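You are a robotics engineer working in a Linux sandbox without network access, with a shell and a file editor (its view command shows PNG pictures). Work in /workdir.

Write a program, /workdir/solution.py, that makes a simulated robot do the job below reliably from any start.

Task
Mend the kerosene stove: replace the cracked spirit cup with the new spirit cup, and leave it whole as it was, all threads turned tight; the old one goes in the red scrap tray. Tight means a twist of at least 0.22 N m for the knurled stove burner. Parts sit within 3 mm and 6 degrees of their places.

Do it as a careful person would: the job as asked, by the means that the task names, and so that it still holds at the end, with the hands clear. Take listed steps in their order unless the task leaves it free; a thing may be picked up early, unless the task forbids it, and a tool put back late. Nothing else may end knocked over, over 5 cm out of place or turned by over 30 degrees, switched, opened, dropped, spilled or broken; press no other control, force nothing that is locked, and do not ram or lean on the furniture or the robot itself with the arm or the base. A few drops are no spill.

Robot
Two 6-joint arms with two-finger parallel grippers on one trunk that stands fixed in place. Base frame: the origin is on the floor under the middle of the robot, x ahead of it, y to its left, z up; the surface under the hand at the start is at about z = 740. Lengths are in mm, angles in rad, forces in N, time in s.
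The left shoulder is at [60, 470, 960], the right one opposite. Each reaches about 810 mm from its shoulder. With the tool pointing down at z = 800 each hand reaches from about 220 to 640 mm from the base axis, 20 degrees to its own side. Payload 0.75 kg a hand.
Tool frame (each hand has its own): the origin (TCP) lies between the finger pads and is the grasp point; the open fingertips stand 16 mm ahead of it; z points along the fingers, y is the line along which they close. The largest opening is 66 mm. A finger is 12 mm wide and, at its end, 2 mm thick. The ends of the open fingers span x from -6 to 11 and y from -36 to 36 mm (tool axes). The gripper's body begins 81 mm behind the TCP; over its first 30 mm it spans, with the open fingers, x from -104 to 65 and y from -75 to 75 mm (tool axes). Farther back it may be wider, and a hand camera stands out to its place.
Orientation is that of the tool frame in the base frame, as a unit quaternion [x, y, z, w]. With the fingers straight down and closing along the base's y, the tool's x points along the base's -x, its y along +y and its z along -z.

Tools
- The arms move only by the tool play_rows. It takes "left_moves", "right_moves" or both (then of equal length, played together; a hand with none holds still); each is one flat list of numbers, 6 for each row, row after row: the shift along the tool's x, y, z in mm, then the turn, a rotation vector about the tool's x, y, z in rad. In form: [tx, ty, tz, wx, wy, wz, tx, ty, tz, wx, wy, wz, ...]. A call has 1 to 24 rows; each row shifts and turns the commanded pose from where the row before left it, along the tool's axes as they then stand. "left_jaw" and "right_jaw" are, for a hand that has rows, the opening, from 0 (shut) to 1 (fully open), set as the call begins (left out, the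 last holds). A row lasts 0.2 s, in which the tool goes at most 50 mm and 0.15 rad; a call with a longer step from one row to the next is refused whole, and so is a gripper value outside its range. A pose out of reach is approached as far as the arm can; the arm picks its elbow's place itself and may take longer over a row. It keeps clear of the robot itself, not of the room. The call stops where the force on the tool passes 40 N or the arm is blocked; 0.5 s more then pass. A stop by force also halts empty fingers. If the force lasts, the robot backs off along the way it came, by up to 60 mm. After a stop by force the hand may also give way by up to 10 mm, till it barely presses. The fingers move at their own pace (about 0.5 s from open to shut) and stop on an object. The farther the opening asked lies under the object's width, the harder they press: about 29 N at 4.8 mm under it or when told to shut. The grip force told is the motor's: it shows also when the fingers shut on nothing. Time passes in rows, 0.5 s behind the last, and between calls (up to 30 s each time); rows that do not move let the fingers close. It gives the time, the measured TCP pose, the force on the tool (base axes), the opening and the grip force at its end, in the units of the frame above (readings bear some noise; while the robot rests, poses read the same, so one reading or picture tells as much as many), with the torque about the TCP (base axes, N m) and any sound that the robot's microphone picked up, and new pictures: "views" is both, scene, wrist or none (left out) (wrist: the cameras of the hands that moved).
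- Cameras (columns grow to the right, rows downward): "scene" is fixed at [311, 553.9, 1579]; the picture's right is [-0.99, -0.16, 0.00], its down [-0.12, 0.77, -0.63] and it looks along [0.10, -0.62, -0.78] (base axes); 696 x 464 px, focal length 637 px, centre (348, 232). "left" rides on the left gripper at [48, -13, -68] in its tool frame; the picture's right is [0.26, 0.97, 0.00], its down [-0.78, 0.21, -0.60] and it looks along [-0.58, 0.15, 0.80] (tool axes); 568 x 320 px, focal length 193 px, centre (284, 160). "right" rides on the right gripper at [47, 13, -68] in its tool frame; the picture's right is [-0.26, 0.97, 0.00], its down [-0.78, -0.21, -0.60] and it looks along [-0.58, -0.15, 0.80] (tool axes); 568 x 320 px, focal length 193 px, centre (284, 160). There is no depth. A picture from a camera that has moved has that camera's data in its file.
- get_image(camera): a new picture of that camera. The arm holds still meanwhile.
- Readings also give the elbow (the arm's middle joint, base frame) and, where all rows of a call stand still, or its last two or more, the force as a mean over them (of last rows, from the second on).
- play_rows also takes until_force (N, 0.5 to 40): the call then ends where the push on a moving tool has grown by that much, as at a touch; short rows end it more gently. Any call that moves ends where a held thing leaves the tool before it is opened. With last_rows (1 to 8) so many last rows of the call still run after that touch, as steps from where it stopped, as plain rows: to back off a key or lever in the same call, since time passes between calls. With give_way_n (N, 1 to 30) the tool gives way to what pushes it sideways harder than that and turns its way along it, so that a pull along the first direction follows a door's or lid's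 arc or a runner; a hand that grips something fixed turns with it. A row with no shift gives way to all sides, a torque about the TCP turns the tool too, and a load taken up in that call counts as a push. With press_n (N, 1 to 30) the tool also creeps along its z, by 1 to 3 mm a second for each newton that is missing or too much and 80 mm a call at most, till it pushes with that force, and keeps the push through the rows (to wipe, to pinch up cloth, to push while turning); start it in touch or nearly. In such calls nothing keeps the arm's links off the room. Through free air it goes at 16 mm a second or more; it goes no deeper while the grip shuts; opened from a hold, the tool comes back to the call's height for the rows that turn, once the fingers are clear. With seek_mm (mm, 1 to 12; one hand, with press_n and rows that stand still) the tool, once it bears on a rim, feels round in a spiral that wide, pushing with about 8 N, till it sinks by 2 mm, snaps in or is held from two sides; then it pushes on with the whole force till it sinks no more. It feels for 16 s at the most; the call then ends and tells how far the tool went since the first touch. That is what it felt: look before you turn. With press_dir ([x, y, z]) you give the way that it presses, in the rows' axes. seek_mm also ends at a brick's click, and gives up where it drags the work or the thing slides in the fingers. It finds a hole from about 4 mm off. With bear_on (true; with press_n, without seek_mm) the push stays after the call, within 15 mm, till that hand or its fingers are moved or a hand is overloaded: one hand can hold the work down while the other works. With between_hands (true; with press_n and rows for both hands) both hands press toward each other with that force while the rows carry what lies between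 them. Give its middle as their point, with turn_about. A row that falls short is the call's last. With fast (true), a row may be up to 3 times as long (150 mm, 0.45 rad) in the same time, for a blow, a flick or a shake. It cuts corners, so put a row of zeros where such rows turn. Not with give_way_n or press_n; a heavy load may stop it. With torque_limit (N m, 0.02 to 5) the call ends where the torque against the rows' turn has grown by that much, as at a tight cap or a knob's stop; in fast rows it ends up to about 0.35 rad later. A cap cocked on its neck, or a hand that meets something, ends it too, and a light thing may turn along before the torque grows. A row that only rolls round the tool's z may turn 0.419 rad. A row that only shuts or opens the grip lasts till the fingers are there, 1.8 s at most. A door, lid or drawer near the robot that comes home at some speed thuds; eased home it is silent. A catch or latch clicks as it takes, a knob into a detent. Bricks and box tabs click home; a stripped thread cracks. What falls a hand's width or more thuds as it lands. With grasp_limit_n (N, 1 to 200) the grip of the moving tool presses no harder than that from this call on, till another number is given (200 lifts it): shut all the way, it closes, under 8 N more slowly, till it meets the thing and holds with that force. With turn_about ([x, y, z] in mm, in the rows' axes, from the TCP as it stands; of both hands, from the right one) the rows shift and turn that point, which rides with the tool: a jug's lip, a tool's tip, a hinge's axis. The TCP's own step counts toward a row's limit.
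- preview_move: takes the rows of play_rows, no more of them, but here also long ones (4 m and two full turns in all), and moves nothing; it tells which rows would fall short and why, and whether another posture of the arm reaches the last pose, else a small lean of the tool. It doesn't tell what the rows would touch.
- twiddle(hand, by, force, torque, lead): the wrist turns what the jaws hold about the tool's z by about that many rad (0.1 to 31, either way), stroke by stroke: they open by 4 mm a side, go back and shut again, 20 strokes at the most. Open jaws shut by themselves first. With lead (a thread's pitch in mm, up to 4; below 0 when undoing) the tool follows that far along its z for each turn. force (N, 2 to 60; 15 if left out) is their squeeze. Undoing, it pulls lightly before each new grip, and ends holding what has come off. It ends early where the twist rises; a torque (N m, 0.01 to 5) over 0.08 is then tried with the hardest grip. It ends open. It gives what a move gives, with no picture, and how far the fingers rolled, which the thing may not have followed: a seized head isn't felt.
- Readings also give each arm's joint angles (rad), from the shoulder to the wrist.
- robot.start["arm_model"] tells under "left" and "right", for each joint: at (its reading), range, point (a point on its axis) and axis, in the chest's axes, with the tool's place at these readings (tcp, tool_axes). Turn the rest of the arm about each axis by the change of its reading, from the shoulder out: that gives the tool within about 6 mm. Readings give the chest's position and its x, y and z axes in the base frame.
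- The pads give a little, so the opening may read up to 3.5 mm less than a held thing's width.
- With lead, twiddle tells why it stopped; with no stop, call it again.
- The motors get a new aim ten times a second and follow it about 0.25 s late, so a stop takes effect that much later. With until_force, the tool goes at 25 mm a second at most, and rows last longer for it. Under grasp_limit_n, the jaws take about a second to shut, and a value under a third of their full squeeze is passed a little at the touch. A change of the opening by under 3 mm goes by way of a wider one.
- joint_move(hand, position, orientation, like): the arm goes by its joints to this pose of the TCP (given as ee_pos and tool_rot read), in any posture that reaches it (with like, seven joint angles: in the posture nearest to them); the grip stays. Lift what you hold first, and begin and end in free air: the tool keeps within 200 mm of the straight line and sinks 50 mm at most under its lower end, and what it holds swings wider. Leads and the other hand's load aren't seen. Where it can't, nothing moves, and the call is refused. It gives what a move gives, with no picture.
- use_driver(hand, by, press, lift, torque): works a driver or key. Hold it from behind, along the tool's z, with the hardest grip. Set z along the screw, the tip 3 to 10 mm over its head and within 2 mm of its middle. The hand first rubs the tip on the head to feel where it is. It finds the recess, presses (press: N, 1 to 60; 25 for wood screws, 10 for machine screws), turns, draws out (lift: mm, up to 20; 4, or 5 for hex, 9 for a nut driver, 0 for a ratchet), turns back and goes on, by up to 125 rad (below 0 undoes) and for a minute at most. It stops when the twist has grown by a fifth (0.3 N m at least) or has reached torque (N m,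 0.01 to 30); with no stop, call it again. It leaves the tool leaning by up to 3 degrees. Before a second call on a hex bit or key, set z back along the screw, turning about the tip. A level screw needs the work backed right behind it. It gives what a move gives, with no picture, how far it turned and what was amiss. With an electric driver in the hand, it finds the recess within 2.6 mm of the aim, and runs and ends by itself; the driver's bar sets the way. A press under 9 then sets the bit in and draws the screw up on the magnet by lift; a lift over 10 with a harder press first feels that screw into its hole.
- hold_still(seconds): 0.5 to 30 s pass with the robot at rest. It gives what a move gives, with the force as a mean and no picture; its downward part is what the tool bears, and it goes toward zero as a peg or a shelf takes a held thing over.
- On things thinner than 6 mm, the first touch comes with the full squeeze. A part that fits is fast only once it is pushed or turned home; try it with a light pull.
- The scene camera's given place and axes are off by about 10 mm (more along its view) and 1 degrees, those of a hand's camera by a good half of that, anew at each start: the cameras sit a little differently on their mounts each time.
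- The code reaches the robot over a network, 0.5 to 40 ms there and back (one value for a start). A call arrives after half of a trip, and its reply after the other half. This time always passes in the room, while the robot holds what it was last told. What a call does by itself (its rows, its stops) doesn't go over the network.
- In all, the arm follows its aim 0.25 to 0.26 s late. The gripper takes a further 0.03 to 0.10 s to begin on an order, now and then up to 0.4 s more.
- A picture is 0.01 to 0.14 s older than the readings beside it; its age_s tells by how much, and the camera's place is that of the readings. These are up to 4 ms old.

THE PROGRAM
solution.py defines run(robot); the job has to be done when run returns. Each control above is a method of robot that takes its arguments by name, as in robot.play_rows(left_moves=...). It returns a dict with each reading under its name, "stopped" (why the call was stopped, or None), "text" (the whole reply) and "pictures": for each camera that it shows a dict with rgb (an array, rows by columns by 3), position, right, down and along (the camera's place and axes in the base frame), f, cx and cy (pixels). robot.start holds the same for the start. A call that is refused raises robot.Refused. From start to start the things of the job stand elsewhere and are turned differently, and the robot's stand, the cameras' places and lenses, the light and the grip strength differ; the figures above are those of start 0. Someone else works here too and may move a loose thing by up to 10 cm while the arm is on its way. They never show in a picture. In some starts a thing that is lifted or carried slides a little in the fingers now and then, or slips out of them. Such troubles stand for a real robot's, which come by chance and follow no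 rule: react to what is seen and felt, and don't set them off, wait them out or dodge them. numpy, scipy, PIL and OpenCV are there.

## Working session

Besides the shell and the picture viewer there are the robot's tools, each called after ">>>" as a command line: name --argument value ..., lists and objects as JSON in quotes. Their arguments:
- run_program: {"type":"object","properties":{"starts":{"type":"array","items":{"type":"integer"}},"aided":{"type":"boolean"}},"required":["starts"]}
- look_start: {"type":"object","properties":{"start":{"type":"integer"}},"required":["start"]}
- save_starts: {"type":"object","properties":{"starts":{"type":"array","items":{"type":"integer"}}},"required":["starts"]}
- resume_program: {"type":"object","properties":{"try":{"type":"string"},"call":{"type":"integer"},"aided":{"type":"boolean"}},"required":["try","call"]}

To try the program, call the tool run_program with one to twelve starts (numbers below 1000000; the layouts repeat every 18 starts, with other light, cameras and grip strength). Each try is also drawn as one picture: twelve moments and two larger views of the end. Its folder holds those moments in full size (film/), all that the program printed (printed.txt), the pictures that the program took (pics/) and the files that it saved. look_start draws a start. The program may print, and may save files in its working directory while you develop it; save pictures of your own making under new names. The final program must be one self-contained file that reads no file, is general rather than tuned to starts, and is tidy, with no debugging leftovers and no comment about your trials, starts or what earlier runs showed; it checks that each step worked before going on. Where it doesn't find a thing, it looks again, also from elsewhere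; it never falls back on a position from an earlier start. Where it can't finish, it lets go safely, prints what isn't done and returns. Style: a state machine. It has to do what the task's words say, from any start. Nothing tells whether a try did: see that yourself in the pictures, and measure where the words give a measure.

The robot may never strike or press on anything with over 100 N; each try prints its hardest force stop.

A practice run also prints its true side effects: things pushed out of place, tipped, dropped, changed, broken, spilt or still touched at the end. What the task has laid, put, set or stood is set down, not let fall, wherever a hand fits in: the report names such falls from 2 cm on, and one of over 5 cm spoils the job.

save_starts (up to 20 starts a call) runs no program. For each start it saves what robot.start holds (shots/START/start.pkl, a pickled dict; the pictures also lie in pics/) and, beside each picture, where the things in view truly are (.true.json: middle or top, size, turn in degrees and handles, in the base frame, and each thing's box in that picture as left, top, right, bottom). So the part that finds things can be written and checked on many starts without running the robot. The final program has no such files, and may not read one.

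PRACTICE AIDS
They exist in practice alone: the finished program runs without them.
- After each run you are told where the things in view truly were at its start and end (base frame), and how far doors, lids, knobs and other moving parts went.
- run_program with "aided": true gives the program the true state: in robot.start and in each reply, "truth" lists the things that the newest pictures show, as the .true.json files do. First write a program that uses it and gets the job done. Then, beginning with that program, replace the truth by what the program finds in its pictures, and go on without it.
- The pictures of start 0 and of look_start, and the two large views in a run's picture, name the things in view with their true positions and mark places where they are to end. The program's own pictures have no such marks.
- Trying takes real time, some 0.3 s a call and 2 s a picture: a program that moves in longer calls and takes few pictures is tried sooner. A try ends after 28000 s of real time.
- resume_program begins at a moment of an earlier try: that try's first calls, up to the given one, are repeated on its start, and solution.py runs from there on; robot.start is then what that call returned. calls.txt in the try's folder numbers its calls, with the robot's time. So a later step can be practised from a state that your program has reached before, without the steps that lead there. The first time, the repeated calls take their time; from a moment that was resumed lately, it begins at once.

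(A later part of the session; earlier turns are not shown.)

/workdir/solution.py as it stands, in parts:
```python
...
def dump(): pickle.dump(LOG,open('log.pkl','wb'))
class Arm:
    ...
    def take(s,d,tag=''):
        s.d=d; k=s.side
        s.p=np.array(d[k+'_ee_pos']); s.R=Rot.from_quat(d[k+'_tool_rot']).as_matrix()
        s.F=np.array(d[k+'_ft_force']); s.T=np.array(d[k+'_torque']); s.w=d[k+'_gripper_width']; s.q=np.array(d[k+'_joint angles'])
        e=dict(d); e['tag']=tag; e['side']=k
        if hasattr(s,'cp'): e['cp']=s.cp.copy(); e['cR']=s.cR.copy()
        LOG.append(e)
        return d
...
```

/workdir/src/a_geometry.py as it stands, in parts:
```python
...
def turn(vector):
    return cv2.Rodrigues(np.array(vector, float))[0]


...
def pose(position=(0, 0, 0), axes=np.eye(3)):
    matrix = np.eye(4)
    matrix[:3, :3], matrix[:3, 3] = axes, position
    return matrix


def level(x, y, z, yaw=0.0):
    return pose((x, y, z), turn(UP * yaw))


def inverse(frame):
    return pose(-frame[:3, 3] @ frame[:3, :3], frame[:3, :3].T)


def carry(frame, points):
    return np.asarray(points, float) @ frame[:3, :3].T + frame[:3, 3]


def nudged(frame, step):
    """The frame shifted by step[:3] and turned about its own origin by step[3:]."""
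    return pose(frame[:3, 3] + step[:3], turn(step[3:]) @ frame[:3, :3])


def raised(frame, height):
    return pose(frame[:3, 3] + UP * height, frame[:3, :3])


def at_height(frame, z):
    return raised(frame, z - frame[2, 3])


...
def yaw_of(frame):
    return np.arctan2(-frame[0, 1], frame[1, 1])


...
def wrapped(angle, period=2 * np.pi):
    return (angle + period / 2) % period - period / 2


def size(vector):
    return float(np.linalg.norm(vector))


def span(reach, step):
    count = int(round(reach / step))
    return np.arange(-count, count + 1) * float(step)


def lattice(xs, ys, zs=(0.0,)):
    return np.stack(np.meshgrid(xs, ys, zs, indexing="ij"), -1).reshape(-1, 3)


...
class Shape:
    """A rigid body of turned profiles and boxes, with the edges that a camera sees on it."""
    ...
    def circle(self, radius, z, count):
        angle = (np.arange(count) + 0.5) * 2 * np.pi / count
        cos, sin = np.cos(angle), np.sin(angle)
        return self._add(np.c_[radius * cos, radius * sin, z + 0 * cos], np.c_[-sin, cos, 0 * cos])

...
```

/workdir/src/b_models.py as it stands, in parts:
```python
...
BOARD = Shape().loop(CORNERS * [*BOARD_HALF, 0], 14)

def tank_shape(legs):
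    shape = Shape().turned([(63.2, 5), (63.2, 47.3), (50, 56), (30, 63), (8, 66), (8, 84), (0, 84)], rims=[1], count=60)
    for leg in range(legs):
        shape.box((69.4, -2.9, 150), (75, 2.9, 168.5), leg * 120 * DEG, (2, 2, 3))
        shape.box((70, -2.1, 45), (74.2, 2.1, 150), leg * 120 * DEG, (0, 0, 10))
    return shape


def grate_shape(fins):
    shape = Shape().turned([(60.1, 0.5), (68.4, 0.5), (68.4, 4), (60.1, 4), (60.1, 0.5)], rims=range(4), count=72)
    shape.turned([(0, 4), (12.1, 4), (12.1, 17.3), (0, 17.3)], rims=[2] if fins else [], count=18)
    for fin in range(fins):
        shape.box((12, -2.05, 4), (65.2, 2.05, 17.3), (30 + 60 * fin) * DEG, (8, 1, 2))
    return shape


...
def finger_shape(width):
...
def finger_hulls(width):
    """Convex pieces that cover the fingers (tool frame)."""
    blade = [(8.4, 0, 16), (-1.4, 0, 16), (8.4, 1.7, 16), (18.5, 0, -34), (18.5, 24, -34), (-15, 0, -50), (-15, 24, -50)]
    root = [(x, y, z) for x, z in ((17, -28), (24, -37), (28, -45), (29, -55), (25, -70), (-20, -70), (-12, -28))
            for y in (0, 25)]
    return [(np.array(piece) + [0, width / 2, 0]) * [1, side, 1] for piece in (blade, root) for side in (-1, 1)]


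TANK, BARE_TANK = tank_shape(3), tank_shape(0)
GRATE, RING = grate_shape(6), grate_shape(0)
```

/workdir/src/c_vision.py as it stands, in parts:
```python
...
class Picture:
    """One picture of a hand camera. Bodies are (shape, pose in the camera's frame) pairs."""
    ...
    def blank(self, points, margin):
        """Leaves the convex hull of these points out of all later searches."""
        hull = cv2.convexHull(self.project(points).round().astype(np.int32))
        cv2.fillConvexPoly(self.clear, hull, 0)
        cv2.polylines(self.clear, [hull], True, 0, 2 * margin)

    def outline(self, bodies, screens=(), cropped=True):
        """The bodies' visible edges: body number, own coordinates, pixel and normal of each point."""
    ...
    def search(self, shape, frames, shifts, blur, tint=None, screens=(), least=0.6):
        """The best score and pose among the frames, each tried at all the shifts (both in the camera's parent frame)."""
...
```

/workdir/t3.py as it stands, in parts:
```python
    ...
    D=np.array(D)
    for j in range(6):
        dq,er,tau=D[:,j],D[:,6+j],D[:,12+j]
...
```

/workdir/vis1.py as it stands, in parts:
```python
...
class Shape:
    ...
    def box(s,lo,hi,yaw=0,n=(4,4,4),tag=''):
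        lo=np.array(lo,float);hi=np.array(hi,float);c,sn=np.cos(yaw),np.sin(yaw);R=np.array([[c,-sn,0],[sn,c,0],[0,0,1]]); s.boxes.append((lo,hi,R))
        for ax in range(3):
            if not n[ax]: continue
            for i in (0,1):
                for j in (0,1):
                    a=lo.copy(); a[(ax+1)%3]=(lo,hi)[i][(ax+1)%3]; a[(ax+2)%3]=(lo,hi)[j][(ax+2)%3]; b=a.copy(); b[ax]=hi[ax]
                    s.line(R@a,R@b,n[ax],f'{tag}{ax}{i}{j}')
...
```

View /workdir/v/a.png

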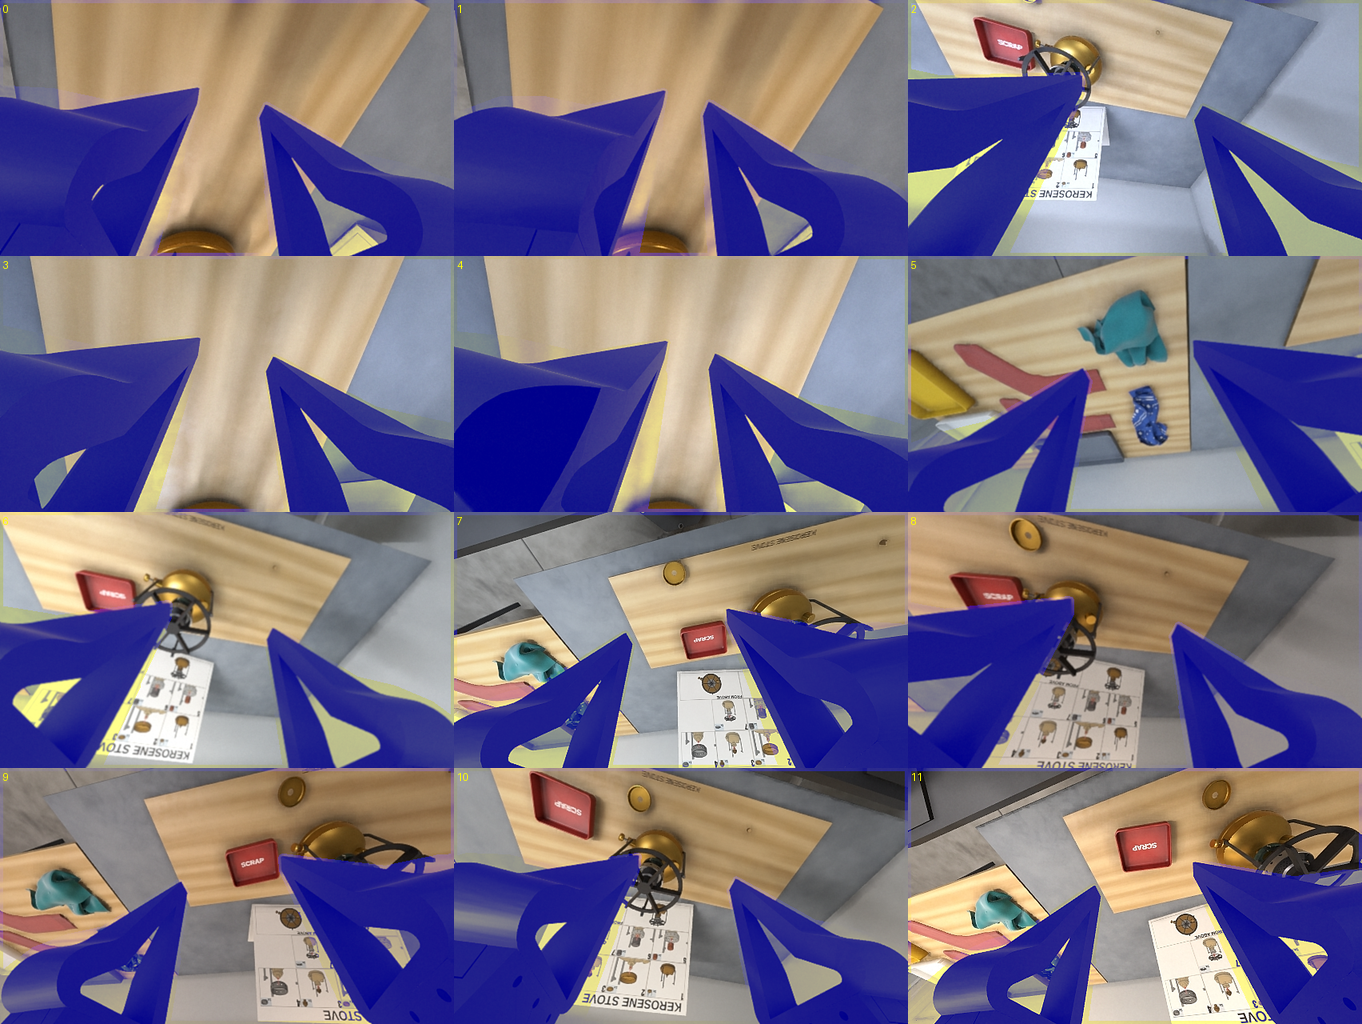

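```bash
cd /workdir; sed -i 's/(-15, 0, -50), (-15, 24, -50)/(-14, 0, -50), (-14, 24, -50)/; s/(-20, -70), (-12, -28)/(-17, -70), (-9, -28)/' src/b_models.py
python3 - <<'E'
s=open('/workdir/src/b_models.py').read()
s=s.replace('def tank_shape(legs)','def tank_shape()').replace('range(legs)','range(3)').replace('def grate_shape(fins)','def grate_shape()').replace('rims=[2] if fins else []','rims=[2]').replace('range(fins)','range(6)')
s=s[:s.index('TANK, BARE')]+'''TANK, GRATE = tank_shape(), grate_shape()
RING = Shape().circle(68.4, 3, 60).circle(-60.1, 3, 60)
DARK, WOOD, RED = np.full(3, -0.58), np.array([0.8, 0, -0.8]), np.array([0.5, -0.9, 0.2])


'''
open('/workdir/src/b_models.py','w').write(s)
E
cat > src/d_arm.py <<'E'
# ---------------------------------------------------------------- arms

JOINTS = [0, 1, 3, 4, 5, 6]
WRIST_REACH = 594.0
LEFT_MOUNT = pose((47.7, -12.6, -67.5), turn(np.array([-31.15, -24.0, 72.4]) * DEG))
MOUNTS = {"left": LEFT_MOUNT, "right": np.diag([1, -1, 1, 1]) @ LEFT_MOUNT @ np.diag([-1, 1, 1, 1])}

# An arm's errors: joint zeros, a shift of the whole arm, the camera's mount, and the sag of shoulder and elbow.
ZEROS, SHIFT, MOUNT, SAG = slice(0, 6), slice(6, 9), slice(9, 15), slice(15, 17)
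ERROR_SPREAD = np.r_[np.array([0.8, 0.5, 0.5, 3, 3, 3]) * DEG, [10] * 3, [6] * 3, [0.45 * DEG] * 3, [0.5 * DEG] * 2]

# Friction lets a joint rest anywhere within PLAY of its command plus a droop (rad).
PLAY = np.array([4.0, 10.5, 7.5, 2.2, 1.5, 5.3]) / 1000
DROOP = np.array([0.0, 11.0, -4.0, 0.0, 2.0, 2.0]) / 1000


class Trouble(Exception):
    """A step did not work out."""


class Arm:
    """One arm. Its poses are true ones: the readings, corrected by the errors that the survey finds."""

    def __init__(self, robot, side, errors):
        self.robot, self.side, self.errors = robot, side, errors
        model = robot.start["arm_model"][side]
        chest = pose(robot.start["chest position"], np.transpose(robot.start["chest axes"]))
        left, _, right = np.linalg.svd(np.transpose(model["tool_axes"]))
        self.model_tool = chest @ pose(model["tcp"], left @ right)
        self.model_angles = np.array(model["at"])[JOINTS]
        self.limits = np.array(model["range"])[JOINTS]
        self.pivots = carry(chest, np.array(model["point"])[JOINTS])
        self.axes = np.array([chest[:3, :3] @ model["axis"][i] / size(model["axis"][i]) for i in JOINTS])
        self.shoulder = self.pivots[1]
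        self.wrist = carry(inverse(self.model_tool), self.pivots[4])
        self.droop = DROOP.copy()
        self.read(robot.start)
        self.command = self.angles.copy()

    def forward(self, angles):
        """The tool's pose as it would be read at these angles, and its Jacobian."""
        frame, pivots, axes = np.eye(4), [], []
        for pivot, axis, angle in zip(self.pivots, self.axes, angles - self.model_angles):
            pivots.append(carry(frame, pivot))
            axes.append(frame[:3, :3] @ axis)
            rotation = turn(axis * angle)
            frame = frame @ pose(pivot - rotation @ pivot, rotation)
        frame = frame @ self.model_tool
        return frame, np.hstack([np.cross(axes, frame[:3, 3] - pivots), axes]).T

    def true_pose(self, angles, errors):
        offsets = errors[ZEROS].copy()
        offsets[1:3] += errors[SAG] * np.sin([angles[1], angles[1] + angles[2]])
        return pose(errors[SHIFT]) @ self.forward(angles + offsets)[0]

    def mount(self, errors=None):
        return nudged(MOUNTS[self.side], (self.errors if errors is None else errors)[MOUNT])

    @property
    def tool(self):
        return self.true_pose(self.angles, self.errors)

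    def slack(self, goal):
        """How much of the arm's reach is left at that pose."""
        return WRIST_REACH - size(carry(goal, self.wrist) - self.shoulder)

    def ceiling(self, goal):
        """The greatest height to which that pose can be raised."""
        wrist = carry(goal, self.wrist) - self.shoulder
        return goal[2, 3] - wrist[2] + np.sqrt(max(WRIST_REACH ** 2 - wrist[:2] @ wrist[:2], 0))

    def drawn_in(self, goal):
        """The pose, shifted level toward the shoulder as far as the reach asks."""
        wrist = carry(goal, self.wrist) - self.shoulder
        allowed = np.sqrt((WRIST_REACH - 2) ** 2 - wrist[2] ** 2) / size(wrist[:2])
        return pose(wrist * [1, 1, 0] * min(allowed - 1, 0)) @ goal

    def solve(self, goal):
        """The joint readings at which the tool truly has that pose, with the elbow up and the wrist unflipped."""
        way = goal[:3, 3] - self.shoulder
        bearing = np.arctan2(way[1], way[0]) * self.axes[0][2]
        angles = np.array([bearing, 0.4, 1.5, 0, 1.24, wrapped(bearing - yaw_of(goal) * self.axes[0][2])])
        for _ in range(30):
            step = np.linalg.solve(self.forward(angles)[1], gap(goal, self.true_pose(angles, self.errors)))
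            angles += step * min(1, 0.3 / (np.abs(step).max() + 1e-9))
            if size(step) < 1e-5:
                if np.all((angles > self.limits[:, 0] + 0.05) & (angles < self.limits[:, 1] - 0.05)):
                    return angles
                break
        raise Trouble(f"the {self.side} hand can't reach {goal[:3, 3].round()}")

    def read(self, reply):
        """Takes over a reply; joint angles and tool pose are merged, as each is rounded in its own way."""
        self.reply = reply
        angles = np.array(reply[self.side + "_joint angles"])[JOINTS]
        told = pose(reply[self.side + "_ee_pos"], Rotation.from_quat(reply[self.side + "_tool_rot"]).as_matrix())
        frame, jacobian = self.forward(angles)
        weights = np.array([0.006] * 3 + [0.7] * 3)
        rows = np.vstack([jacobian * weights[:, None], np.eye(6)])
        self.angles = angles + np.linalg.lstsq(rows, np.r_[gap(told, frame) * weights, np.zeros(6)], rcond=None)[0]
        self.width = reply[self.side + "_gripper_width"]
        self.force = np.array(reply.get(self.side + "_mean force", reply[self.side + "_ft_force"]))

    def play(self, rows, jaw=None, **options):
        """Plays rows and tells whether all of them ran."""
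        if jaw is not None:
            options[self.side + "_jaw"] = float(np.clip(jaw / 66, 0, 1))
        for first in range(0, len(rows), 24):
            options[self.side + "_moves"] = np.ravel(rows[first:first + 24]).astype(float).tolist()
            self.read(self.robot.play_rows(**options))
            if self.reply["stopped"] or any("out of reach" in key for key in self.reply):
                self.command, self.droop = self.angles.copy(), DROOP.copy()
                return False
        return True

    def drive(self, commands, step, rest=1, **options):
        """Takes the commanded pose along straight lines through these joint commands."""
        rows, before, last_leg = [], self.angles, None
        for command in commands:
            start, end = self.forward(self.command)[0], self.forward(command)[0]
            path = [self.forward(self.command + t * (command - self.command))[0] for t in np.linspace(0, 1, 9)]
            swing = 8 * max(size(gap(a, b)[3:]) for a, b in zip(path, path[1:]))
            count = int(max(size(gap(end, start)[:3]) / step, swing / 0.13)) + 1
            frame = start
            for t in np.arange(1, count + 1) / count:
                ahead = self.forward(self.command + t * (command - self.command))[0]
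                ahead[:3, 3] = (1 - t) * start[:3, 3] + t * end[:3, 3]
                rows.append(gap(inverse(frame) @ ahead, np.eye(4)))
                frame = ahead
            last_leg, self.command = command - self.command, command
        if not self.play(rows + [np.zeros(6)] * rest, **options):
            return False
        lag, moved = self.angles - self.command, self.angles - before if len(commands) == 1 else last_leg
        trust = np.clip(np.abs(moved) / 0.002 - 0.5, 0, 1) if len(commands) == 1 else np.abs(moved) > 3 * PLAY
        self.droop = np.clip(self.droop + trust * (lag + np.sign(moved) * PLAY - self.droop), lag - PLAY, lag + PLAY)
        return True

    def move(self, *goals, step=30, **options):
        """Goes through the poses, with each command set beyond its goal by what friction will take."""
        commands, angles = [], self.angles
        for goal in goals:
            wanted = self.solve(goal)
            commands.append(wanted - self.droop + PLAY * np.clip((wanted - angles) / 0.002, -1, 1))
            angles = wanted
        return self.drive(commands, step, **options)

    def trim(self, goal, height_tolerance):
        """One correction. The wrist has the least friction, so it takes what is small and sideways."""
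        error, jacobian = gap(goal, self.tool), self.forward(self.angles)[1]
        change = np.linalg.solve(jacobian, error)
        free = np.r_[np.abs(change[:3]) > [0.003, height_tolerance / 600, 0.004], True, True, True]
        weights = np.array([10, 10, 1, 60, 60, 60])[:, None]
        change[~free] = 0
        change[free] = np.linalg.lstsq(jacobian[:, free] * weights, error * weights[:, 0], rcond=None)[0]
        free &= np.abs(change) > [0.0003, 0.0003, 0.0003, 0.0006, 0.0006, 0.004]
        lead = np.sign(change) * (self.command + self.droop - self.angles)
        return self.drive([self.command + free * (change + 0.8 * np.sign(change) * (PLAY - lead))], step=6)

    def settle(self, goal, tolerance=0.4, height_tolerance=1.5, tries=7):
        """Corrects till the tool rests at the goal, and tells whether it does."""
        for attempt in range(tries + 1):
            error = gap(goal, self.tool)
            if size(error[:2]) < tolerance and abs(error[2]) < height_tolerance and size(error[3:]) < 1.2 * DEG:
                return True
            if attempt == tries or not self.trim(goal, height_tolerance):
                return False

    def jaws(self, width, **options):
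        self.play([np.zeros(6)] * 3, jaw=width, **options)

    def snapshot(self):
        return Picture(self.robot.get_image(camera=self.side)["pictures"][self.side])

    def blank_fingers(self, picture):
        for hull in finger_hulls(self.width):
            picture.blank(carry(inverse(self.mount()), hull), 3)

    def look(self):
        picture = self.snapshot()
        self.blank_fingers(picture)
        picture.camera = self.tool @ self.mount()
        return picture


def pointing_down(x, y, z, yaw=0.0):
    return level(x, y, z, yaw) @ pose(axes=DOWNWARD)


E
cat > src/e_survey.py <<'E'
# ---------------------------------------------------------------- survey

GRATE_SEAT = 158.2
READING_SPREAD = np.r_[[0.3] * 3, [0.08 * DEG] * 3]


class Survey:
    """One Gaussian estimate of both arms' errors and of where board, stove and grate stand, fed by pictures."""

    SLOTS = {"left": slice(0, 17), "right": slice(17, 34), "board": slice(34, 37), "stove": slice(37, 40),
             "grate": slice(40, 43)}
    SHAPES = {"board": BOARD, "stove": TANK, "grate": GRATE}

    def __init__(self):
        self.values = np.zeros(43)
        self.covariance = np.diag(np.r_[ERROR_SPREAD, ERROR_SPREAD, [300, 300, 1] * 3] ** 2)

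    def errors(self, side):
        return self.values[self.SLOTS[side]]

    def place(self, name, values=None):
        x, y, yaw = (self.values if values is None else values)[self.SLOTS[name]]
        return level(x, y, BOARD_Z + GRATE_SEAT * (name == "grate"), yaw)

    def set_place(self, name, frame):
        self.values[self.SLOTS[name]] = *frame[:2, 3], yaw_of(frame)

    def doubt_stove(self, distance, angle):
        slot = self.SLOTS["stove"]
        self.covariance[slot, slot] += np.diag([distance, distance, angle]) ** 2

    def _fit(self, picture, scene, guess, reaches, screens=()):
        information = np.diag(np.r_[np.zeros(43), READING_SPREAD ** -2])
        information[:43, :43] = np.linalg.inv(self.covariance)
        values, information, counts = picture.fit(scene, np.r_[guess, np.zeros(6)], np.r_[self.values, np.zeros(6)],
                                                  information, reaches, screens)
        return values, np.linalg.inv(information)[:43, :43], counts

    def camera(self, arm, values):
        errors = values[self.SLOTS[arm.side]]
        return nudged(arm.true_pose(arm.angles, errors) @ arm.mount(errors), np.r_[values[43:], np.zeros(6)][:6])

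    def sight(self, arm, picture, names, guess=None, reaches=(4, 3, 2, 2), screens=(), shapes=SHAPES):
        """Fits the named things in the picture without taking the result over."""
        def scene(values):
            view = inverse(self.camera(arm, values))
            return [(shapes[name], view @ self.place(name, values)) for name in names]

        screens = [(shape, inverse(picture.camera) @ frame) for shape, frame in screens]
        return self._fit(picture, scene, self.values if guess is None else guess, reaches, screens)

    def learn(self, arm, picture, names, **options):
        """Fits the named things and takes the result over if enough of their edges are found."""
        values, covariance, counts = self.sight(arm, picture, names, **options)
        good = counts[:, 0].sum() >= 25 and np.all(counts[:, 0] >= 0.5 * counts[:, 1] - 4)
        if good:
            self.values[:], self.covariance = values[:43], covariance
            picture.camera = self.camera(arm, values)
        return good

    def learn_mount(self, arm, picture):
        """Finds the camera's place on the hand from the outline of the fingers."""
        fingers, slot = finger_shape(arm.width), self.SLOTS[arm.side]
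        picture.camera = arm.mount()
        _, frame = picture.search(fingers, [np.eye(4)], lattice(span(18, 1.5), span(14, 1), span(18, 1.5)), 3, DARK, least=1)
        _, frame = picture.search(fingers, [frame], lattice(span(3, 0.5), span(2, 0.5), span(3, 0.5)), 1, DARK, least=1)
        guess = self.values.copy()
        guess[slot][MOUNT][:3] -= frame[:3, 3]
        values, covariance, counts = self._fit(picture, lambda v: [(fingers, inverse(arm.mount(v[slot])))], guess, (4, 3, 2, 2))
        good = counts[0, 0] > 0.65 * max(counts[0, 1], 60)
        if good:
            self.values[:], self.covariance = values[:43], covariance
        arm.blank_fingers(picture)
        picture.camera = arm.tool @ arm.mount()
        return good

    def guess_for(self, arm, camera):
        """The estimate, with the wrist's zeros and the arm's shift changed so that the camera has that pose."""
        guess = self.values.copy()
        errors = guess[self.SLOTS[arm.side]]
        for _ in range(3):
            errors[3:6] += np.linalg.solve(arm.forward(arm.angles)[1][3:, 3:], gap(camera, self.camera(arm, guess))[3:])
            errors[SHIFT] += gap(camera, self.camera(arm, guess))[:3]
        return guess

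    @staticmethod
    def spot_ring(picture):
        """The rough place of the grate's dark ring, or None."""
        tiles = [level(x, y, BOARD_Z + GRATE_SEAT) for x in range(220, 700, 90) for y in range(-400, 700, 90)]
        score, frame = picture.search(RING, tiles, lattice(span(45, 3), span(45, 3), span(10, 10)), 1.5, DARK, least=0.75)
        return frame if score > 0.25 else None

    def register(self, arm, picture, ring):
        """From a close view, finds grate, stove and board one after the other, and the hand's true pose with them."""
        _, ring = picture.search(RING, [ring], lattice(span(48, 2), span(48, 2), span(20, 4)), 2, DARK)
        for name in self.SHAPES:
            self.set_place(name, ring)
        guess = self.guess_for(arm, raised(picture.camera, BOARD_Z + GRATE_SEAT - ring[2, 3]))

        def refine(names, **options):
            guess[:] = self.sight(arm, picture, names, guess, **options)[0][:43]
            picture.camera = self.camera(arm, guess)

        def find(name, yaws, shifts, blur, tint=None, screens=(), near="grate"):
            frames = [at_height(self.place(near, guess), self.place(name)[2, 3]) @ level(0, 0, 0, yaw) for yaw in yaws]
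            self.set_place(name, picture.search(self.SHAPES[name], frames, shifts, blur, tint, screens, least=0.35)[1])
            guess[self.SLOTS[name]] = self.values[self.SLOTS[name]]

        refine(["grate"], reaches=(5, 4, 3, 3), shapes={"grate": RING})
        find("grate", span(30, 1) * DEG, lattice(span(1, 1), span(1, 1)), 1)
        refine(["grate"])
        grate = [(GRATE, inverse(picture.camera) @ self.place("grate", guess))]
        find("stove", span(60, 1) * DEG, lattice(span(3, 1), span(3, 1)), 1, screens=grate)
        refine(["grate", "stove"])
        find("board", span(90, 2) * DEG, lattice(span(100, 5), span(320, 5)), 3, WOOD)
        find("board", span(2, 0.5) * DEG, lattice(span(8, 2), span(8, 2)), 1.5, WOOD, near="board")
        return self.learn(arm, picture, ["grate", "stove", "board"], guess=guess, reaches=(6, 4, 3, 2, 2))


E
cat > src/z_dev.py <<'E'
# ---- dev hooks
import pickle, time, os, traceback
np.set_printoptions(precision=2,suppress=True,linewidth=200)
class Tap:
    def __init__(s,robot): s._r=robot; s.start=robot.start; s.Refused=robot.Refused; s.log=[dict(robot.start,call='start')]; s.n=0
    def __getattr__(s,k):
        f=getattr(s._r,k)
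        def g(**a):
            d=f(**a); s.n+=1; e=dict(d,call=k,args=a,n=s.n); s.log.append(e)
            if d.get('stopped'): print('   STOP',s.n,d['stopped'])
            x={k:v for k,v in d.items() if k not in s.start and 'mean force' not in k and 'allow a turn' not in k and k!='taken'}
            if x: print('   EXTRA',s.n,x)
            return d
        return g
def truth(d): return {x['name']:x for x in d.get('truth') or []}
FITS=[]
_fit=Picture.fit
def fit(self,scene,start,mean,information,reaches,screens=()):
    r=_fit(self,scene,start,mean,information,reaches,screens)
    if not hasattr(self,'marks'): self.marks=[]
    self.marks.append(self.outline(scene(r[0]),screens)[2]); self.counts=r[2]
    return r
Picture.fit=fit
def show(P,name,last=1,box=None,k=2):
    im=cv2.resize(np.clip(255*(P.rgb/255).clip(0)**.75,0,255).astype(np.uint8),None,fx=k,fy=k,interpolation=cv2.INTER_CUBIC)
    for m,c in zip(getattr(P,'marks',[])[::-1][:last],[(0,255,0),(0,255,255),(255,0,255)]*5):
        for p in m: cv2.circle(im,(int((p[0]+.5)*k),int((p[1]+.5)*k)),1,c,-1)
    if box: im=im[box[1]*k:box[3]*k,box[0]*k:box[2]*k]
    if name: cv2.imwrite(name,im[...,::-1])
    return im
E
cat > e3.py <<'E'
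def run(robot):
    robot=Tap(robot)
    try:
        S=Survey(); L=Arm(robot,'left',S.errors('left')); R=Arm(robot,'right',S.errors('right'))
        P=Picture(robot.start['pictures']['left']); print('mount',S.learn_mount(L,P)); t=time.time(); ring=S.spot_ring(P); print(ring[:3,3],time.time()-t)
        R.move(pointing_down(260,-420,1080))
        L.move(L.drawn_in(pointing_down(ring[0,3]-20,ring[1,3],1010)))
        P=L.look(); t=time.time(); print('reg',S.register(L,P,ring),P.counts.ravel(),S.values[34:],time.time()-t); show(P,'reg.jpg')
        x,y=S.place('stove')[:2,3]
        for i,(dx,dy,z,a) in enumerate([(-60,170,990,-70),(-30,0,990,60),(0,0,975,-30)]):
            L.move(L.drawn_in(pointing_down(x+dx,y+dy,z,a*DEG))); P=L.snapshot(); S.learn_mount(L,P); c0=P.camera
            print(S.learn(L,P,['grate','stove','board'],reaches=(8,6,4,3,2,2)),P.counts.ravel(),gap(P.camera,c0)*[1,1,1,57,57,57],S.values[34:]); show(P,f'v{i}.jpg')
        print(L.errors[:6]/DEG,L.errors[6:12],L.errors[12:]/DEG)
        x,y=S.place('stove')[:2,3]
        tr=Arm.trim
        def trim(s,goal,ht):
            q,c=s.angles,s.command; e=gap(goal,s.tool); r=tr(s,goal,ht); print('   ',e*[1,1,1,57,57,57],'dc',((s.command-c)*1000).round(1),'dq',((s.angles-q)*1000).round(1)); return r
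        Arm.trim=trim
        for dx,dy,zs in ((0,0,(965,955,950)),(-60,250,(960,820,800,790,785,780))):
            for z in zs:
                g=pointing_down(x+dx,y+dy,z); L.move(g,step=10); ok=L.settle(g,.3,1); print(z,ok,gap(g,L.tool)*[1,1,1,57,57,57],L.force)
    except Exception: traceback.print_exc()
    finally: pickle.dump(robot.log,open('log.pkl','wb'))
E
cat src/*.py e3.py > solution.py
cat > t9.py <<'E'
import glob,json
exec(''.join(open(f).read() for f in sorted(glob.glob('src/*.py'))))
class Rb: pass
for s in range(18):
    r=Rb(); r.start=pickle.load(open(f'shots/{s}/start.pkl','rb')); S=Survey(); L=Arm(r,'left',S.errors('left')); P=Picture(r.start['pictures']['left']); S.learn_mount(L,P); t=time.time(); ring=S.spot_ring(P)
    T={x['name']:x for x in json.load(open(f'shots/{s}/pics/000_scene.true.json'))['things']}
    if ring is None: print(s,'none'); continue
    t1=time.time(); ok=S.register(L,P,ring); print(s,ring[:3,3]-T['black pan grate']['centre'],ok,P.counts.ravel(),S.values[34:],L.errors[3:6]/DEG,round(t1-t,1),round(time.time()-t1,1))
E
python3 t9.py
```

```text
0 [ 14.   22.  -17.8] False [196 295  53 121  84  85] [374.88 109.73  -0.02 401.65 120.71  -0.75 414.16 136.27  -0.02] [-0. -0. -0.] 2.3 8.1
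1 [  0.    6.  -17.8] True [124 168  64 104  73  73] [442.3  237.99   0.06 468.32 239.38   0.08 467.56 238.66   0.05] [-0.62 -1.81  0.02] 2.4 8.2
2 [ 0.  -6.  -7.8] True [142 237  55 109  67  69] [425.09  68.42  -0.06 449.86  69.76  -0.64 448.8   69.97  -0.06] [ 0.84 -0.09 -0.01] 2.6 8.8
3 [ 0.  -7.  -7.8] False [173 271  56 122  75  80] [432.19 174.33   0.02 453.53 184.24  -0.57 453.99 183.17   0.02] [0. 0. 0.] 2.3 8.2
4 [ 17.   16.  -17.8] False [161 227  39 121  71  71] [365.11 115.09  -0.04 390.06 115.03   0.93 393.76 117.45  -0.03] [-0. -0. -0.] 2.3 7.9
5 [20.  -6.   2.2] False [135 174  48 122  71  71] [374.97 212.95   0.03 399.28 228.56  -0.98 395.61 231.41   0.07] [-0. -0. -0.] 2.5 8.1
6 [  6.   -3.  -17.8] True [110 179  64 122  63  67] [433.02  94.6    0.06 458.74  96.12   0.07 458.84  96.07   0.05] [-2.68  1.53  0.06] 2.6 10.0
7 [12.  13.  -7.8] True [209 329  81 127  84  85] [427.98 126.14   0.02 452.98 127.51   0.01 452.34 126.98   0.02] [ 2.56 -0.43 -0.05] 2.6 9.0
8 [ -3.    9.  -17.8] True [188 268  68 127  53  54] [422.55 220.82  -0.07 447.88 218.37  -0.07 448.25 218.05  -0.07] [ 3.05 -1.01 -0.05] 2.3 9.1
9 [ 15.   19.  -17.8] True [198 285  71 115  87  87] [429.47 123.19  -0.02 454.5  122.57  -0.02 454.22 122.01  -0.02] [ 2.99 -1.65 -0.05] 2.5 8.6
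10 [ 5.  -8.   2.2] False [167 256  51 117  78  81] [379.08 108.34   0.   401.36 126.66  -0.72 408.52 131.42  -0.  ] [0. 0. 0.] 2.6 8.8
11 [ 8.  19.  -7.8] True [186 282 110 149  77  77] [383.01 122.87   0.01 408.18 123.56   0.02 407.67 123.41   0.02] [ 3.13 -2.2  -0.06] 2.4 8.4
12 [ 20.   -4.  -17.8] True [158 265  57 115  68  70] [374.85  16.36  -0.03 399.67  18.59  -0.45 398.22  19.35  -0.03] [ 1.95 -0.07 -0.05] 2.5 10.5
13 [-10.    3.  -17.8] True [257 327  81 119  63  64] [373.57 227.42  -0.04 399.01 226.32  -0.04 398.64 226.31  -0.04] [ 1.1  -0.75 -0.02] 2.4 10.1
14 [ -4.   -6.  -17.8] True [238 335 116 142  80  80] [380.02  79.28  -0.02 405.26  78.6   -0.02 404.74  78.48  -0.02] [-1.28 -0.15  0.03] 3.1 11.0
15 [  3.   -2.  -17.8] True [206 292  80 119  74  79] [431.17 128.41  -0.   456.32 128.85  -0.06 455.52 129.73  -0.  ] [-0.76 -0.17  0.01] 3.5 9.0
16 [  3.    5.  -17.8] True [105 134  62  95  49  49] [428.08 179.5    0.01 454.89 178.87   0.02 455.7  178.55   0.01] [ 1.06 -0.58 -0.02] 2.6 8.2
17 [ 6.   1.  -7.8] True [140 184  70 121  79  82] [427.26 130.93   0.02 452.79 131.36   0.03 452.57 131.05   0.02] [ 0.61  0.73 -0.01] 2.5 8.3
```

```bash
cd /workdir; python3 - <<'E'
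s=open('src/e_survey.py').read()
a=s.index('        grate = [(GRATE'); b=s.index('        return self.learn(arm, picture, ["grate", "stove", "board"], guess')
s=s[:a]+'''        find("board", span(90, 3) * DEG, lattice(span(100, 8), span(320, 8)), 4, WOOD)
        find("board", span(3, 0.5) * DEG, lattice(span(12, 2), span(12, 2)), 2, WOOD, near="board")
        refine(["grate", "board"], reaches=(12, 8, 6, 4, 3, 2))
        grate = [(GRATE, inverse(picture.camera) @ self.place("grate", guess))]
        find("stove", span(60, 0.5) * DEG, lattice(span(3, 1), span(3, 1)), 1, screens=grate)
'''+s[b:].replace('reaches=(6, 4, 3, 2, 2)','reaches=(3, 3, 2, 2)')
open('src/e_survey.py','w').write(s)
E
python3 t9.py; cat src/*.py e3.py > solution.py
```

```text
0 [ 14.   22.  -17.8] False [196 295  54 121  84  85] [376.65 130.71  -0.02 403.7  116.3   -0.76 414.16 136.27  -0.02] [-0. -0. -0.] 2.5 3.3
1 [  0.    6.  -17.8] True [125 169  59 104  73  73] [441.43 238.45   0.06 467.54 239.75   0.08 467.03 238.83   0.06] [-0.63 -1.73  0.02] 2.4 3.2
2 [ 0.  -6.  -7.8] False [142 237  47 108  67  69] [421.02  70.35  -0.06 448.74  70.71  -0.62 448.63  71.3   -0.04] [0. 0. 0.] 2.6 3.5
3 [ 0.  -7.  -7.8] False [175 272  52 128  75  80] [426.53 185.24   0.02 453.9  184.21  -0.59 453.99 183.17   0.02] [0. 0. 0.] 2.5 3.5
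4 [ 17.   16.  -17.8] False [161 227  52 121  71  71] [366.06 124.03  -0.04 391.84 112.83   0.92 393.76 117.45  -0.03] [-0. -0. -0.] 2.9 3.5
5 [20.  -6.   2.2] False [138 174  54 122  71  71] [374.28 229.56   0.04 395.84 230.18  -0.98 395.61 231.41   0.07] [-0. -0. -0.] 2.6 3.2
6 [  6.   -3.  -17.8] True [109 179  65 122  63  67] [433.13  94.79   0.06 458.82  96.28   0.07 458.9   96.19   0.05] [-2.7   1.53  0.07] 2.6 3.1
7 [12.  13.  -7.8] True [206 330  71 129  84  85] [429.18 124.9    0.02 454.27 127.32  -0.   453.21 126.44   0.02] [ 2.52 -0.57 -0.05] 2.5 3.3
8 [ -3.    9.  -17.8] True [187 270  63 129  53  54] [424.84 220.5   -0.07 448.7  218.54  -0.07 449.6  218.11  -0.07] [ 2.95 -1.22 -0.05] 2.2 3.4
9 [ 15.   19.  -17.8] True [203 286  69 113  87  87] [429.67 122.58  -0.02 454.7  122.05  -0.02 454.37 121.71  -0.02] [ 3.   -1.69 -0.05] 2.6 3.5
10 [ 5.  -8.   2.2] False [168 257  52 122  78  81] [376.36 128.66   0.01 398.   125.96  -0.73 408.52 131.42  -0.  ] [0. 0. 0.] 2.9 3.7
11 [ 8.  19.  -7.8] True [184 282 110 148  77  77] [382.63 123.22   0.01 407.83 123.7    0.02 407.45 123.54   0.02] [ 3.15 -2.16 -0.06] 2.9 3.7
12 [ 20.   -4.  -17.8] True [158 262  69 112  67  70] [373.59  19.21  -0.03 398.59  19.31  -0.09 397.4   20.39  -0.03] [ 1.99  0.16 -0.05] 2.8 3.7
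13 [-10.    3.  -17.8] True [260 327  79 119  63  64] [373.17 228.33  -0.04 398.55 226.45  -0.04 398.38 226.54  -0.04] [ 1.05 -0.69 -0.02] 2.9 3.5
14 [ -4.   -6.  -17.8] True [237 335 116 142  80  80] [380.03  79.29  -0.02 405.27  78.6   -0.02 404.76  78.48  -0.02] [-1.28 -0.15  0.03] 2.6 3.5
15 [  3.   -2.  -17.8] True [203 292  82 118  74  79] [431.09 128.31  -0.   456.21 128.75  -0.06 455.45 129.68  -0.  ] [-0.75 -0.17  0.01] 2.5 3.0
16 [  3.    5.  -17.8] True [106 134  63  95  49  49] [428.18 179.12   0.01 455.03 178.61   0.02 455.8  178.39   0.01] [ 1.07 -0.61 -0.02] 2.4 3.4
17 [ 6.   1.  -7.8] True [138 183  66 122  78  81] [425.88 132.49   0.02 451.81 132.62   0.01 451.82 131.6    0.02] [ 0.62  0.89 -0.01] 2.5 3.1
```

>>> run_program --starts '[0,2]' --aided true

```text
start 0: the program ran to its end; ended at 99 s after 75 calls; force stops 0; side effects: none; picture: runs/005_start0/film.png
truly, at the start (base frame, mm): new spirit cup middle [343.0, -71.0, 756.0], turned -125.0 degrees; steel wind collar middle [404.0, 130.0, 880.0], turned -90.0 degrees; perforated outer cap middle [404.0, 130.0, 886.0], turned -90.0 degrees; black pan grate middle [404.0, 130.0, 915.0], turned -90.0 degrees; knurled stove burner middle [404.0, 130.0, 859.0], turned -90.0 degrees; cracked spirit cup middle [404.0, 130.0, 840.0], turned -90.0 degrees; kero scrap top [444.0, -60.0, 753.0], turned -90.0 degrees; red scrap tray middle [444.0, -60.0, 763.0], turned -90.0 degrees; brass stove tank middle [409.0, 118.0, 833.0], turned -90.0 degrees; kerosene stove board middle [379.0, 130.0, 750.0], turned -90.0 degrees; kerosene stove leaflet middle [699.0, 23.0, 873.0], turned -100.0 degrees
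truly, at the end (base frame, mm): new spirit cup middle [343.0, -71.0, 756.0], turned -125.0 degrees; steel wind collar middle [404.0, 130.0, 880.0], turned -90.0 degrees; perforated outer cap middle [404.0, 130.0, 886.0], turned -90.0 degrees; black pan grate middle [404.0, 130.0, 915.0], turned -90.0 degrees; knurled stove burner middle [404.0, 130.0, 859.0], turned -90.0 degrees; cracked spirit cup middle [404.0, 130.0, 840.0], turned -90.0 degrees; kero scrap top [444.0, -60.0, 753.0], turned -90.0 degrees; kerosene stove board middle [379.0, 130.0, 750.0], turned -90.0 degrees; brass stove tank middle [409.0, 118.0, 833.0], turned -90.0 degrees; teal pack towel middle [415.0, -612.0, 761.0], its own corners [[511.0, -531.0, 741.0], [486.0, -605.0, 741.0], [375.0, -714.0, 758.0], [432.0, -541.0, 747.0]], 22% lying open; red scrap tray middle [444.0, -60.0, 763.0], turned -90.0 degrees
 0. ] dq [-1.  -3.2  0.8  9.1 -0.7 -1.4]
    [-0.93  0.83 -0.91  0.23  0.45 -0.46] dc [  0.   20.    0.   -7.    3.3 -13. ] dq [ 0.3  5.1  0.  -3.4  4.6 -7.7]
    [ 0.63 -0.06  0.64 -0.07 -0.03  0.15] dc [ 0.   0.   0.  -1.5 -5.4  0. ] dq [-1.7  2.5 -0.   0.6  1.8 -3.4]
800 False [ 1.2  -0.74  1.4  -0.13 -0.27  0.22] [-1.5  0.7  2.1]
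    [-1.35  0.35 -0.79  0.01  0.32 -0.41] dc [  0.    2.8   0.    2.7   6.9 -17. ] dq [ -0.2   9.2   0.    3.    6.9 -16.8]
    [ 1.56 -0.39  1.98 -0.21 -0.58  0.4 ] dc [  0.  -23.6   0.   -5.   -4.4  16.9] dq [ -0.2 -10.7   0.8  -3.1  -4.    6.7]
    [-0.73 -0.01 -1.1  -0.04  0.2   0.15] dc [ 0.  20.5  0.   5.7  0.   0. ] dq [ 0.6  4.9 -0.1  3.   0.5  4.7]
    [ 0.31  0.16  0.36 -0.05 -0.12 -0.23] dc [  0.  -18.    0.   -5.7   0.    0. ] dq [-0.1 -5.1  0.1 -6.7  0.4  5.1]
    [-0.67 -0.32 -1.17 -0.16  0.2  -0.2 ] dc [  0.   20.6   0.    7.8  -0.9 -15.6] dq [  0.2   7.9   1.6  10.3  -5.9 -15.3]
    [ 0.6   0.52  1.49  0.08 -0.1   0.19] dc [  0.  -21.7   0.   -9.1   4.9  16.3] dq [-0.4 -6.3  0.1 -4.6  5.6  8.4]
    [ 0.48 -0.1  -0.38 -0.05 -0.03 -0.09] dc [ 0.  18.   0.  -0.9 -5.8  0. ] dq [ 0.5  0.5 -0.5 -6.2 -1.9  1.9]
790 False [-0.2  -0.45 -0.3  -0.2   0.14  0.12] [-2.1  1.   1.6]
    [-0.77 -0.04  0.23 -0.1   0.18 -0.01] dc [0.  0.  0.  3.  5.9 0. ] dq [ -0.    1.6   0.4  10.5   4.2 -10.2]
    [ 0.85  0.58  0.78  0.08 -0.26  0.07] dc [  0.  -18.5   0.  -10.7   0.   15.7] dq [-1.4  0.7 -0.4 -5.7 -0.1  7.1]
    [ 0.45 -0.39  0.94 -0.09 -0.22 -0.14] dc [ 0.  -3.8  0.   5.4  0.   0. ] dq [ 0.  -4.   0.4  2.3 -0.  -0. ]
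785 True [ 0.03  0.03 -0.2   0.05 -0.05 -0.25] [ 1.3 -1.  -4.4]
    [-0.86 -0.42  1.03 -0.08  0.07  0.11] dc [  0.  -20.2   0.   10.3   8.7   0. ] dq [ 0.8 -2.8 -0.7 10.6 11.  -4.8]
    [ 0.85  0.43  0.04  0.08 -0.43 -0.08] dc [ 0.   0.   0.  -9.8 -5.5 12.7] dq [-0.4 -1.1  0.5 -5.8  0.1  2.8]
    [ 0.62 -0.28 -0.21 -0.08 -0.34  0.02] dc [ 0.   0.   0.   0.  -3.4  0. ] dq [-0.1 -2.3  0.7  2.4 -5.3  0.7]
    [-0.39  0.31 -0.8   0.12  0.01 -0.14] dc [ 0.  18.5  0.  -3.2  0.   0. ] dq [ 0.   2.6 -0.3 -7.3 -2.9  1.4]
    [-0.87 -0.32 -0.04 -0.07  0.11  0.14] dc [0.  0.  0.  9.2 5.7 0. ] dq [-0.2  2.   0.3  3.8  5.2  5.5]
    [ 0.69 -0.51  0.61 -0.11 -0.33 -0.37] dc [  0.  -18.    0.    2.   -4.6 -16.5] dq [  0.3  -1.4  -0.4   5.6  -3.5 -10.1]
    [-0.12  0.5   0.15  0.15 -0.11 -0.05] dc [ 0.   0.   0.  -7.1  3.9  0. ] dq [-0.5 -2.   0.6 -7.3 -2.1 -0.1]
780 False [-0.92 -0.21 -0.36  0.01  0.16  0.28] [ 4.9 -1.1 -3.5]

start 2: the program ran to its end; ended at 91 s after 68 calls; force stops 0; side effects: none; picture: runs/005_start2/film.png
truly, at the start (base frame, mm): new spirit cup middle [318.0, -124.0, 756.0], turned -145.0 degrees; steel wind collar middle [454.0, 80.0, 880.0], turned -90.0 degrees; perforated outer cap middle [454.0, 80.0, 886.0], turned -90.0 degrees; black pan grate middle [454.0, 80.0, 915.0], turned -90.0 degrees; knurled stove burner middle [454.0, 80.0, 859.0], turned -90.0 degrees; cracked spirit cup middle [454.0, 80.0, 840.0], turned -90.0 degrees; kero scrap top [494.0, -110.0, 753.0], turned -90.0 degrees; brass stove tank middle [458.0, 68.0, 833.0], turned -90.0 degrees; kerosene stove board middle [429.0, 80.0, 750.0], turned -90.0 degrees; red scrap tray middle [494.0, -110.0, 763.0], turned -90.0 degrees
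truly, at the end (base frame, mm): new spirit cup middle [318.0, -124.0, 756.0], turned -145.0 degrees; steel wind collar middle [454.0, 80.0, 880.0], turned -90.0 degrees; perforated outer cap middle [454.0, 80.0, 886.0], turned -90.0 degrees; black pan grate middle [454.0, 80.0, 915.0], turned -90.0 degrees; cracked spirit cup middle [454.0, 80.0, 840.0], turned -90.0 degrees; kero scrap top [494.0, -110.0, 753.0], turned -90.0 degrees; kerosene stove board middle [429.0, 80.0, 750.0], turned -90.0 degrees; brass stove tank middle [458.0, 68.0, 833.0], turned -90.0 degrees
  5.3   0.   -3.9   0. ] dq [-0.2 -2.9  9.9  0.3 -9.7 -0.1]
    [ 0.64 -0.34  0.85  0.05  0.07 -0.01] dc [  0.    0.  -16.3   0.    7.8   0. ] dq [-0.2 -0.3 -9.8 -0.3 13.8 -0. ]
    [-0.69  0.12 -1.24 -0.05 -0.12 -0.  ] dc [  0.    0.   18.    1.1 -11.6   0. ] dq [ -0.1  -0.5   9.3  -0.1 -15.5   0.1]
800 True [-0.04 -0.2   0.43  0.1   0.24 -0.  ] [ 4.1 -1.8 -1.8]
    [ 1.53 -0.55  2.52 -0.14 -0.44  0.05] dc [  0.  -23.8   0.   -2.   -2.1   0. ] dq [-0.5 -7.4 -0.6 -3.4 -0.   0. ]
    [-0.11 -0.53 -0.23 -0.08  0.03  0.17] dc [ 0.   0.   0.   7.6 -0.6  0. ] dq [ 0.4 -0.   0.   3.3 -3.1 -0. ]
    [-0.43  0.24 -0.24  0.1   0.14  0.05] dc [0.  0.  0.  0.  4.9 0. ] dq [-0.1 -0.2 -0.5 -0.   0.4 -0. ]
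    [-0.57  0.27 -0.39  0.11  0.15  0.04] dc [0.  0.  0.  0.  3.2 0. ] dq [-0.2 -0.2 -0.3  8.4  6.4  0.4]
    [ 0.86  0.75 -0.51  0.26 -0.28 -0.36] dc [  0.    0.    0.  -11.5  -4.8   0. ] dq [ -0.3  -0.7   0.2 -10.   -1.7  -0.2]
    [-0.05 -0.4  -0.72 -0.03 -0.02  0.07] dc [ 0.  17.9  0.   6.5 -2.3  0. ] dq [ 0.5  0.8 -0.9  0.5 -4.   0. ]
    [-0.89  0.22 -0.59  0.07  0.18  0.07] dc [0.  0.  0.  1.3 6.9 0. ] dq [-0.5  2.2 -0.3  4.9  8.4 -0.1]
790 False [ 1.05 -0.12  0.13  0.01 -0.43 -0.16] [-3.2  2.1  1.3]
    [-1.96  0.14 -0.48  0.13  0.5  -0.05] dc [  0.    0.    0.    8.9  11.6 -13.6] dq [  0.1   1.3   0.7   8.7  10.6 -14.2]
    [ 0.92  0.15  0.12  0.14 -0.28  0.39] dc [ 0.   0.   0.  -7.5 -6.3 18.3] dq [-0.3  0.2  0.6 -1.9 -2.   7.1]
    [ 0.68 -0.12  0.31  0.11 -0.19  0.05] dc [ 0.   0.   0.  -1.3 -3.3  0. ] dq [ 0.3  0.2  0.2 -0.4 -0.   1.5]
    [ 0.78 -0.1   0.39  0.09 -0.2  -0.01] dc [ 0.   0.   0.  -1.7 -3.8  0. ] dq [  0.4   1.7  -0.2 -13.8  -4.7  10.4]
    [-0.52 -1.29  0.96 -0.3   0.17  0.03] dc [  0.  -17.9   0.   14.6   4.5 -16.5] dq [  0.   -0.4  -0.1  13.7   1.3 -10.2]
    [ 0.32  0.26  0.81  0.14 -0.07  0.01] dc [ 0.  -3.4  0.  -6.4  1.   0. ] dq [-0.4 -1.6  0.4  0.7  1.6 -4.3]
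    [ 0.52  0.13  0.33  0.15 -0.11  0.21] dc [ 0.   0.   0.  -2.6 -4.2 14.2] dq [  0.    0.1  -0.3 -10.6  -5.3  15.4]
785 False [-1.07 -0.63  0.31 -0.08  0.33 -0.2 ] [ 3.8 -0.7 -4. ]
    [ 0.18  0.46 -0.91  0.19 -0.06  0.13] dc [ 0.   2.5  0.  -7.5 -2.2 13.8] dq [-0.1  3.2  0.1 -2.4 -0.2  8.6]
    [ 0.59 -0.1   0.26  0.03 -0.19 -0.26] dc [ 0.   0.   0.  -1.2 -2.9  0. ] dq [-0.   0.3 -0.5 -0.2 -0.7  0. ]
    [ 0.31 -0.01  0.28  0.05 -0.14 -0.26] dc [ 0.   0.   0.  -0.9 -1.5  0. ] dq [ 0.1  0.1 -0.2  0.  -0.1  0. ]
780 True [ 0.24  0.07  0.27  0.06 -0.13 -0.26] [-3.2  0.7  1.6]
```

```bash
cd /workdir; head -7 runs/005_start0/printed.txt; head -7 runs/005_start2/printed.txt; python3 -c "
import pickle,numpy as np
for s in (0,2):
    L=pickle.load(open(f'runs/005_start{s}/log.pkl','rb'))
    q=np.array([e['left_joint angles'] for e in L if 'left_joint angles' in e])[-30:]
    for j in (4,5,6): print(s,j,(1000*(q[:,j]-q[0,j])).round().astype(int).tolist())
"
```

```text
mount True
[418.  152.  897.2] 2.6317262649536133
reg True [274 361  90 130  47  48] [379.04 121.59  -0.01 404.46 119.43  -0.01 404.69 119.11  -0.01] 3.2522404193878174
True [237 359 106 162  49  51] [ 0.    0.64  0.02  0.05  0.13 -0.44] [379.25 120.93  -0.02 404.58 118.94  -0.02 404.75 118.57  -0.02]
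True [249 312  45  66  54  55] [ 0.13 -0.59  0.41 -0.16  0.03 -0.1 ] [379.51 120.09  -0.02 404.74 118.43  -0.02 404.91 118.19  -0.02]
True [234 310  94 123  36  37] [-0.09 -0.09 -0.46 -0.    0.07  0.03] [379.42 119.73  -0.02 404.71 118.39  -0.02 404.85 118.23  -0.02]
[ 0.01  0.06  0.17  4.13 -2.7  -0.51] [ 0.    0.01  4.53 -2.16 -1.    0.57] [ 0.04 -0.18  0.11 -0.2   0.06]
mount True
[454.   74.  907.2] 2.6222383975982666
reg True [269 365  65 106  56  56] [424.06  78.14  -0.06 449.47  76.36  -0.06 449.51  76.39  -0.06] 3.2127954959869385
False [134 353 100 173  49  49] [ 0.  0.  0. -0.  0.  0.] [424.34  77.87  -0.06 449.76  76.1   -0.06 449.8   76.13  -0.06]
True [244 315  49  73  55  56] [ 1.83  0.01 -0.28 -0.05 -0.19  1.67] [425.07  77.41  -0.03 450.39  76.63  -0.03 450.55  76.74  -0.03]
True [233 318  94 130  36  37] [-0.38 -0.23  0.03  0.07  0.11  0.43] [424.49  77.68  -0.02 449.84  77.11  -0.02 450.04  77.2   -0.02]
[-0.01 -0.05  0.11  0.99  0.05  2.24] [-0.01 -0.01  0.9  -3.33  0.54  7.53] [ 0.12  0.43 -0.28 -0.01  0.16]
0 4 [0, 7, -2, -7, -5, -10, -9, 0, -3, -3, -5, -2, -5, -2, -9, 2, -3, -9, -7, 4, -2, 0, -5, 5, 0, 2, -5, -2, 4, -3]
0 5 [0, 0, -68, -68, -70, -70, -74, -75, -70, -68, -105, -98, -101, -101, -101, -107, -101, -103, -122, -119, -119, -119, -140, -129, -129, -135, -138, -133, -136, -138]
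0 6 [0, -4, 12, 12, 7, 14, 14, 12, 5, 1, 15, -2, 5, 10, 15, 0, 8, 10, 10, 0, 7, 7, 5, 0, 3, 3, 5, 10, 0, 0]
2 4 [0, 0, -7, -7, -6, -2, 0, 0, 0, 0, 1, -2, 1, 1, 10, 0, 0, 5, -2, 7, 5, 5, -9, 5, 5, -6, 5, 3, 3, 3]
2 5 [0, -2, 1, 1, -4, -2, -53, -63, -49, -65, -86, -86, -89, -89, -82, -84, -88, -79, -109, -98, -100, -100, -105, -103, -102, -107, -114, -114, -114, -114]
2 6 [0, -10, -7, 0, 5, 0, -7, -7, -7, -7, -8, -8, -8, -8, -8, -8, -8, -8, -5, -19, -12, -10, 0, -10, -15, 0, -14, -5, -5, -5]
```

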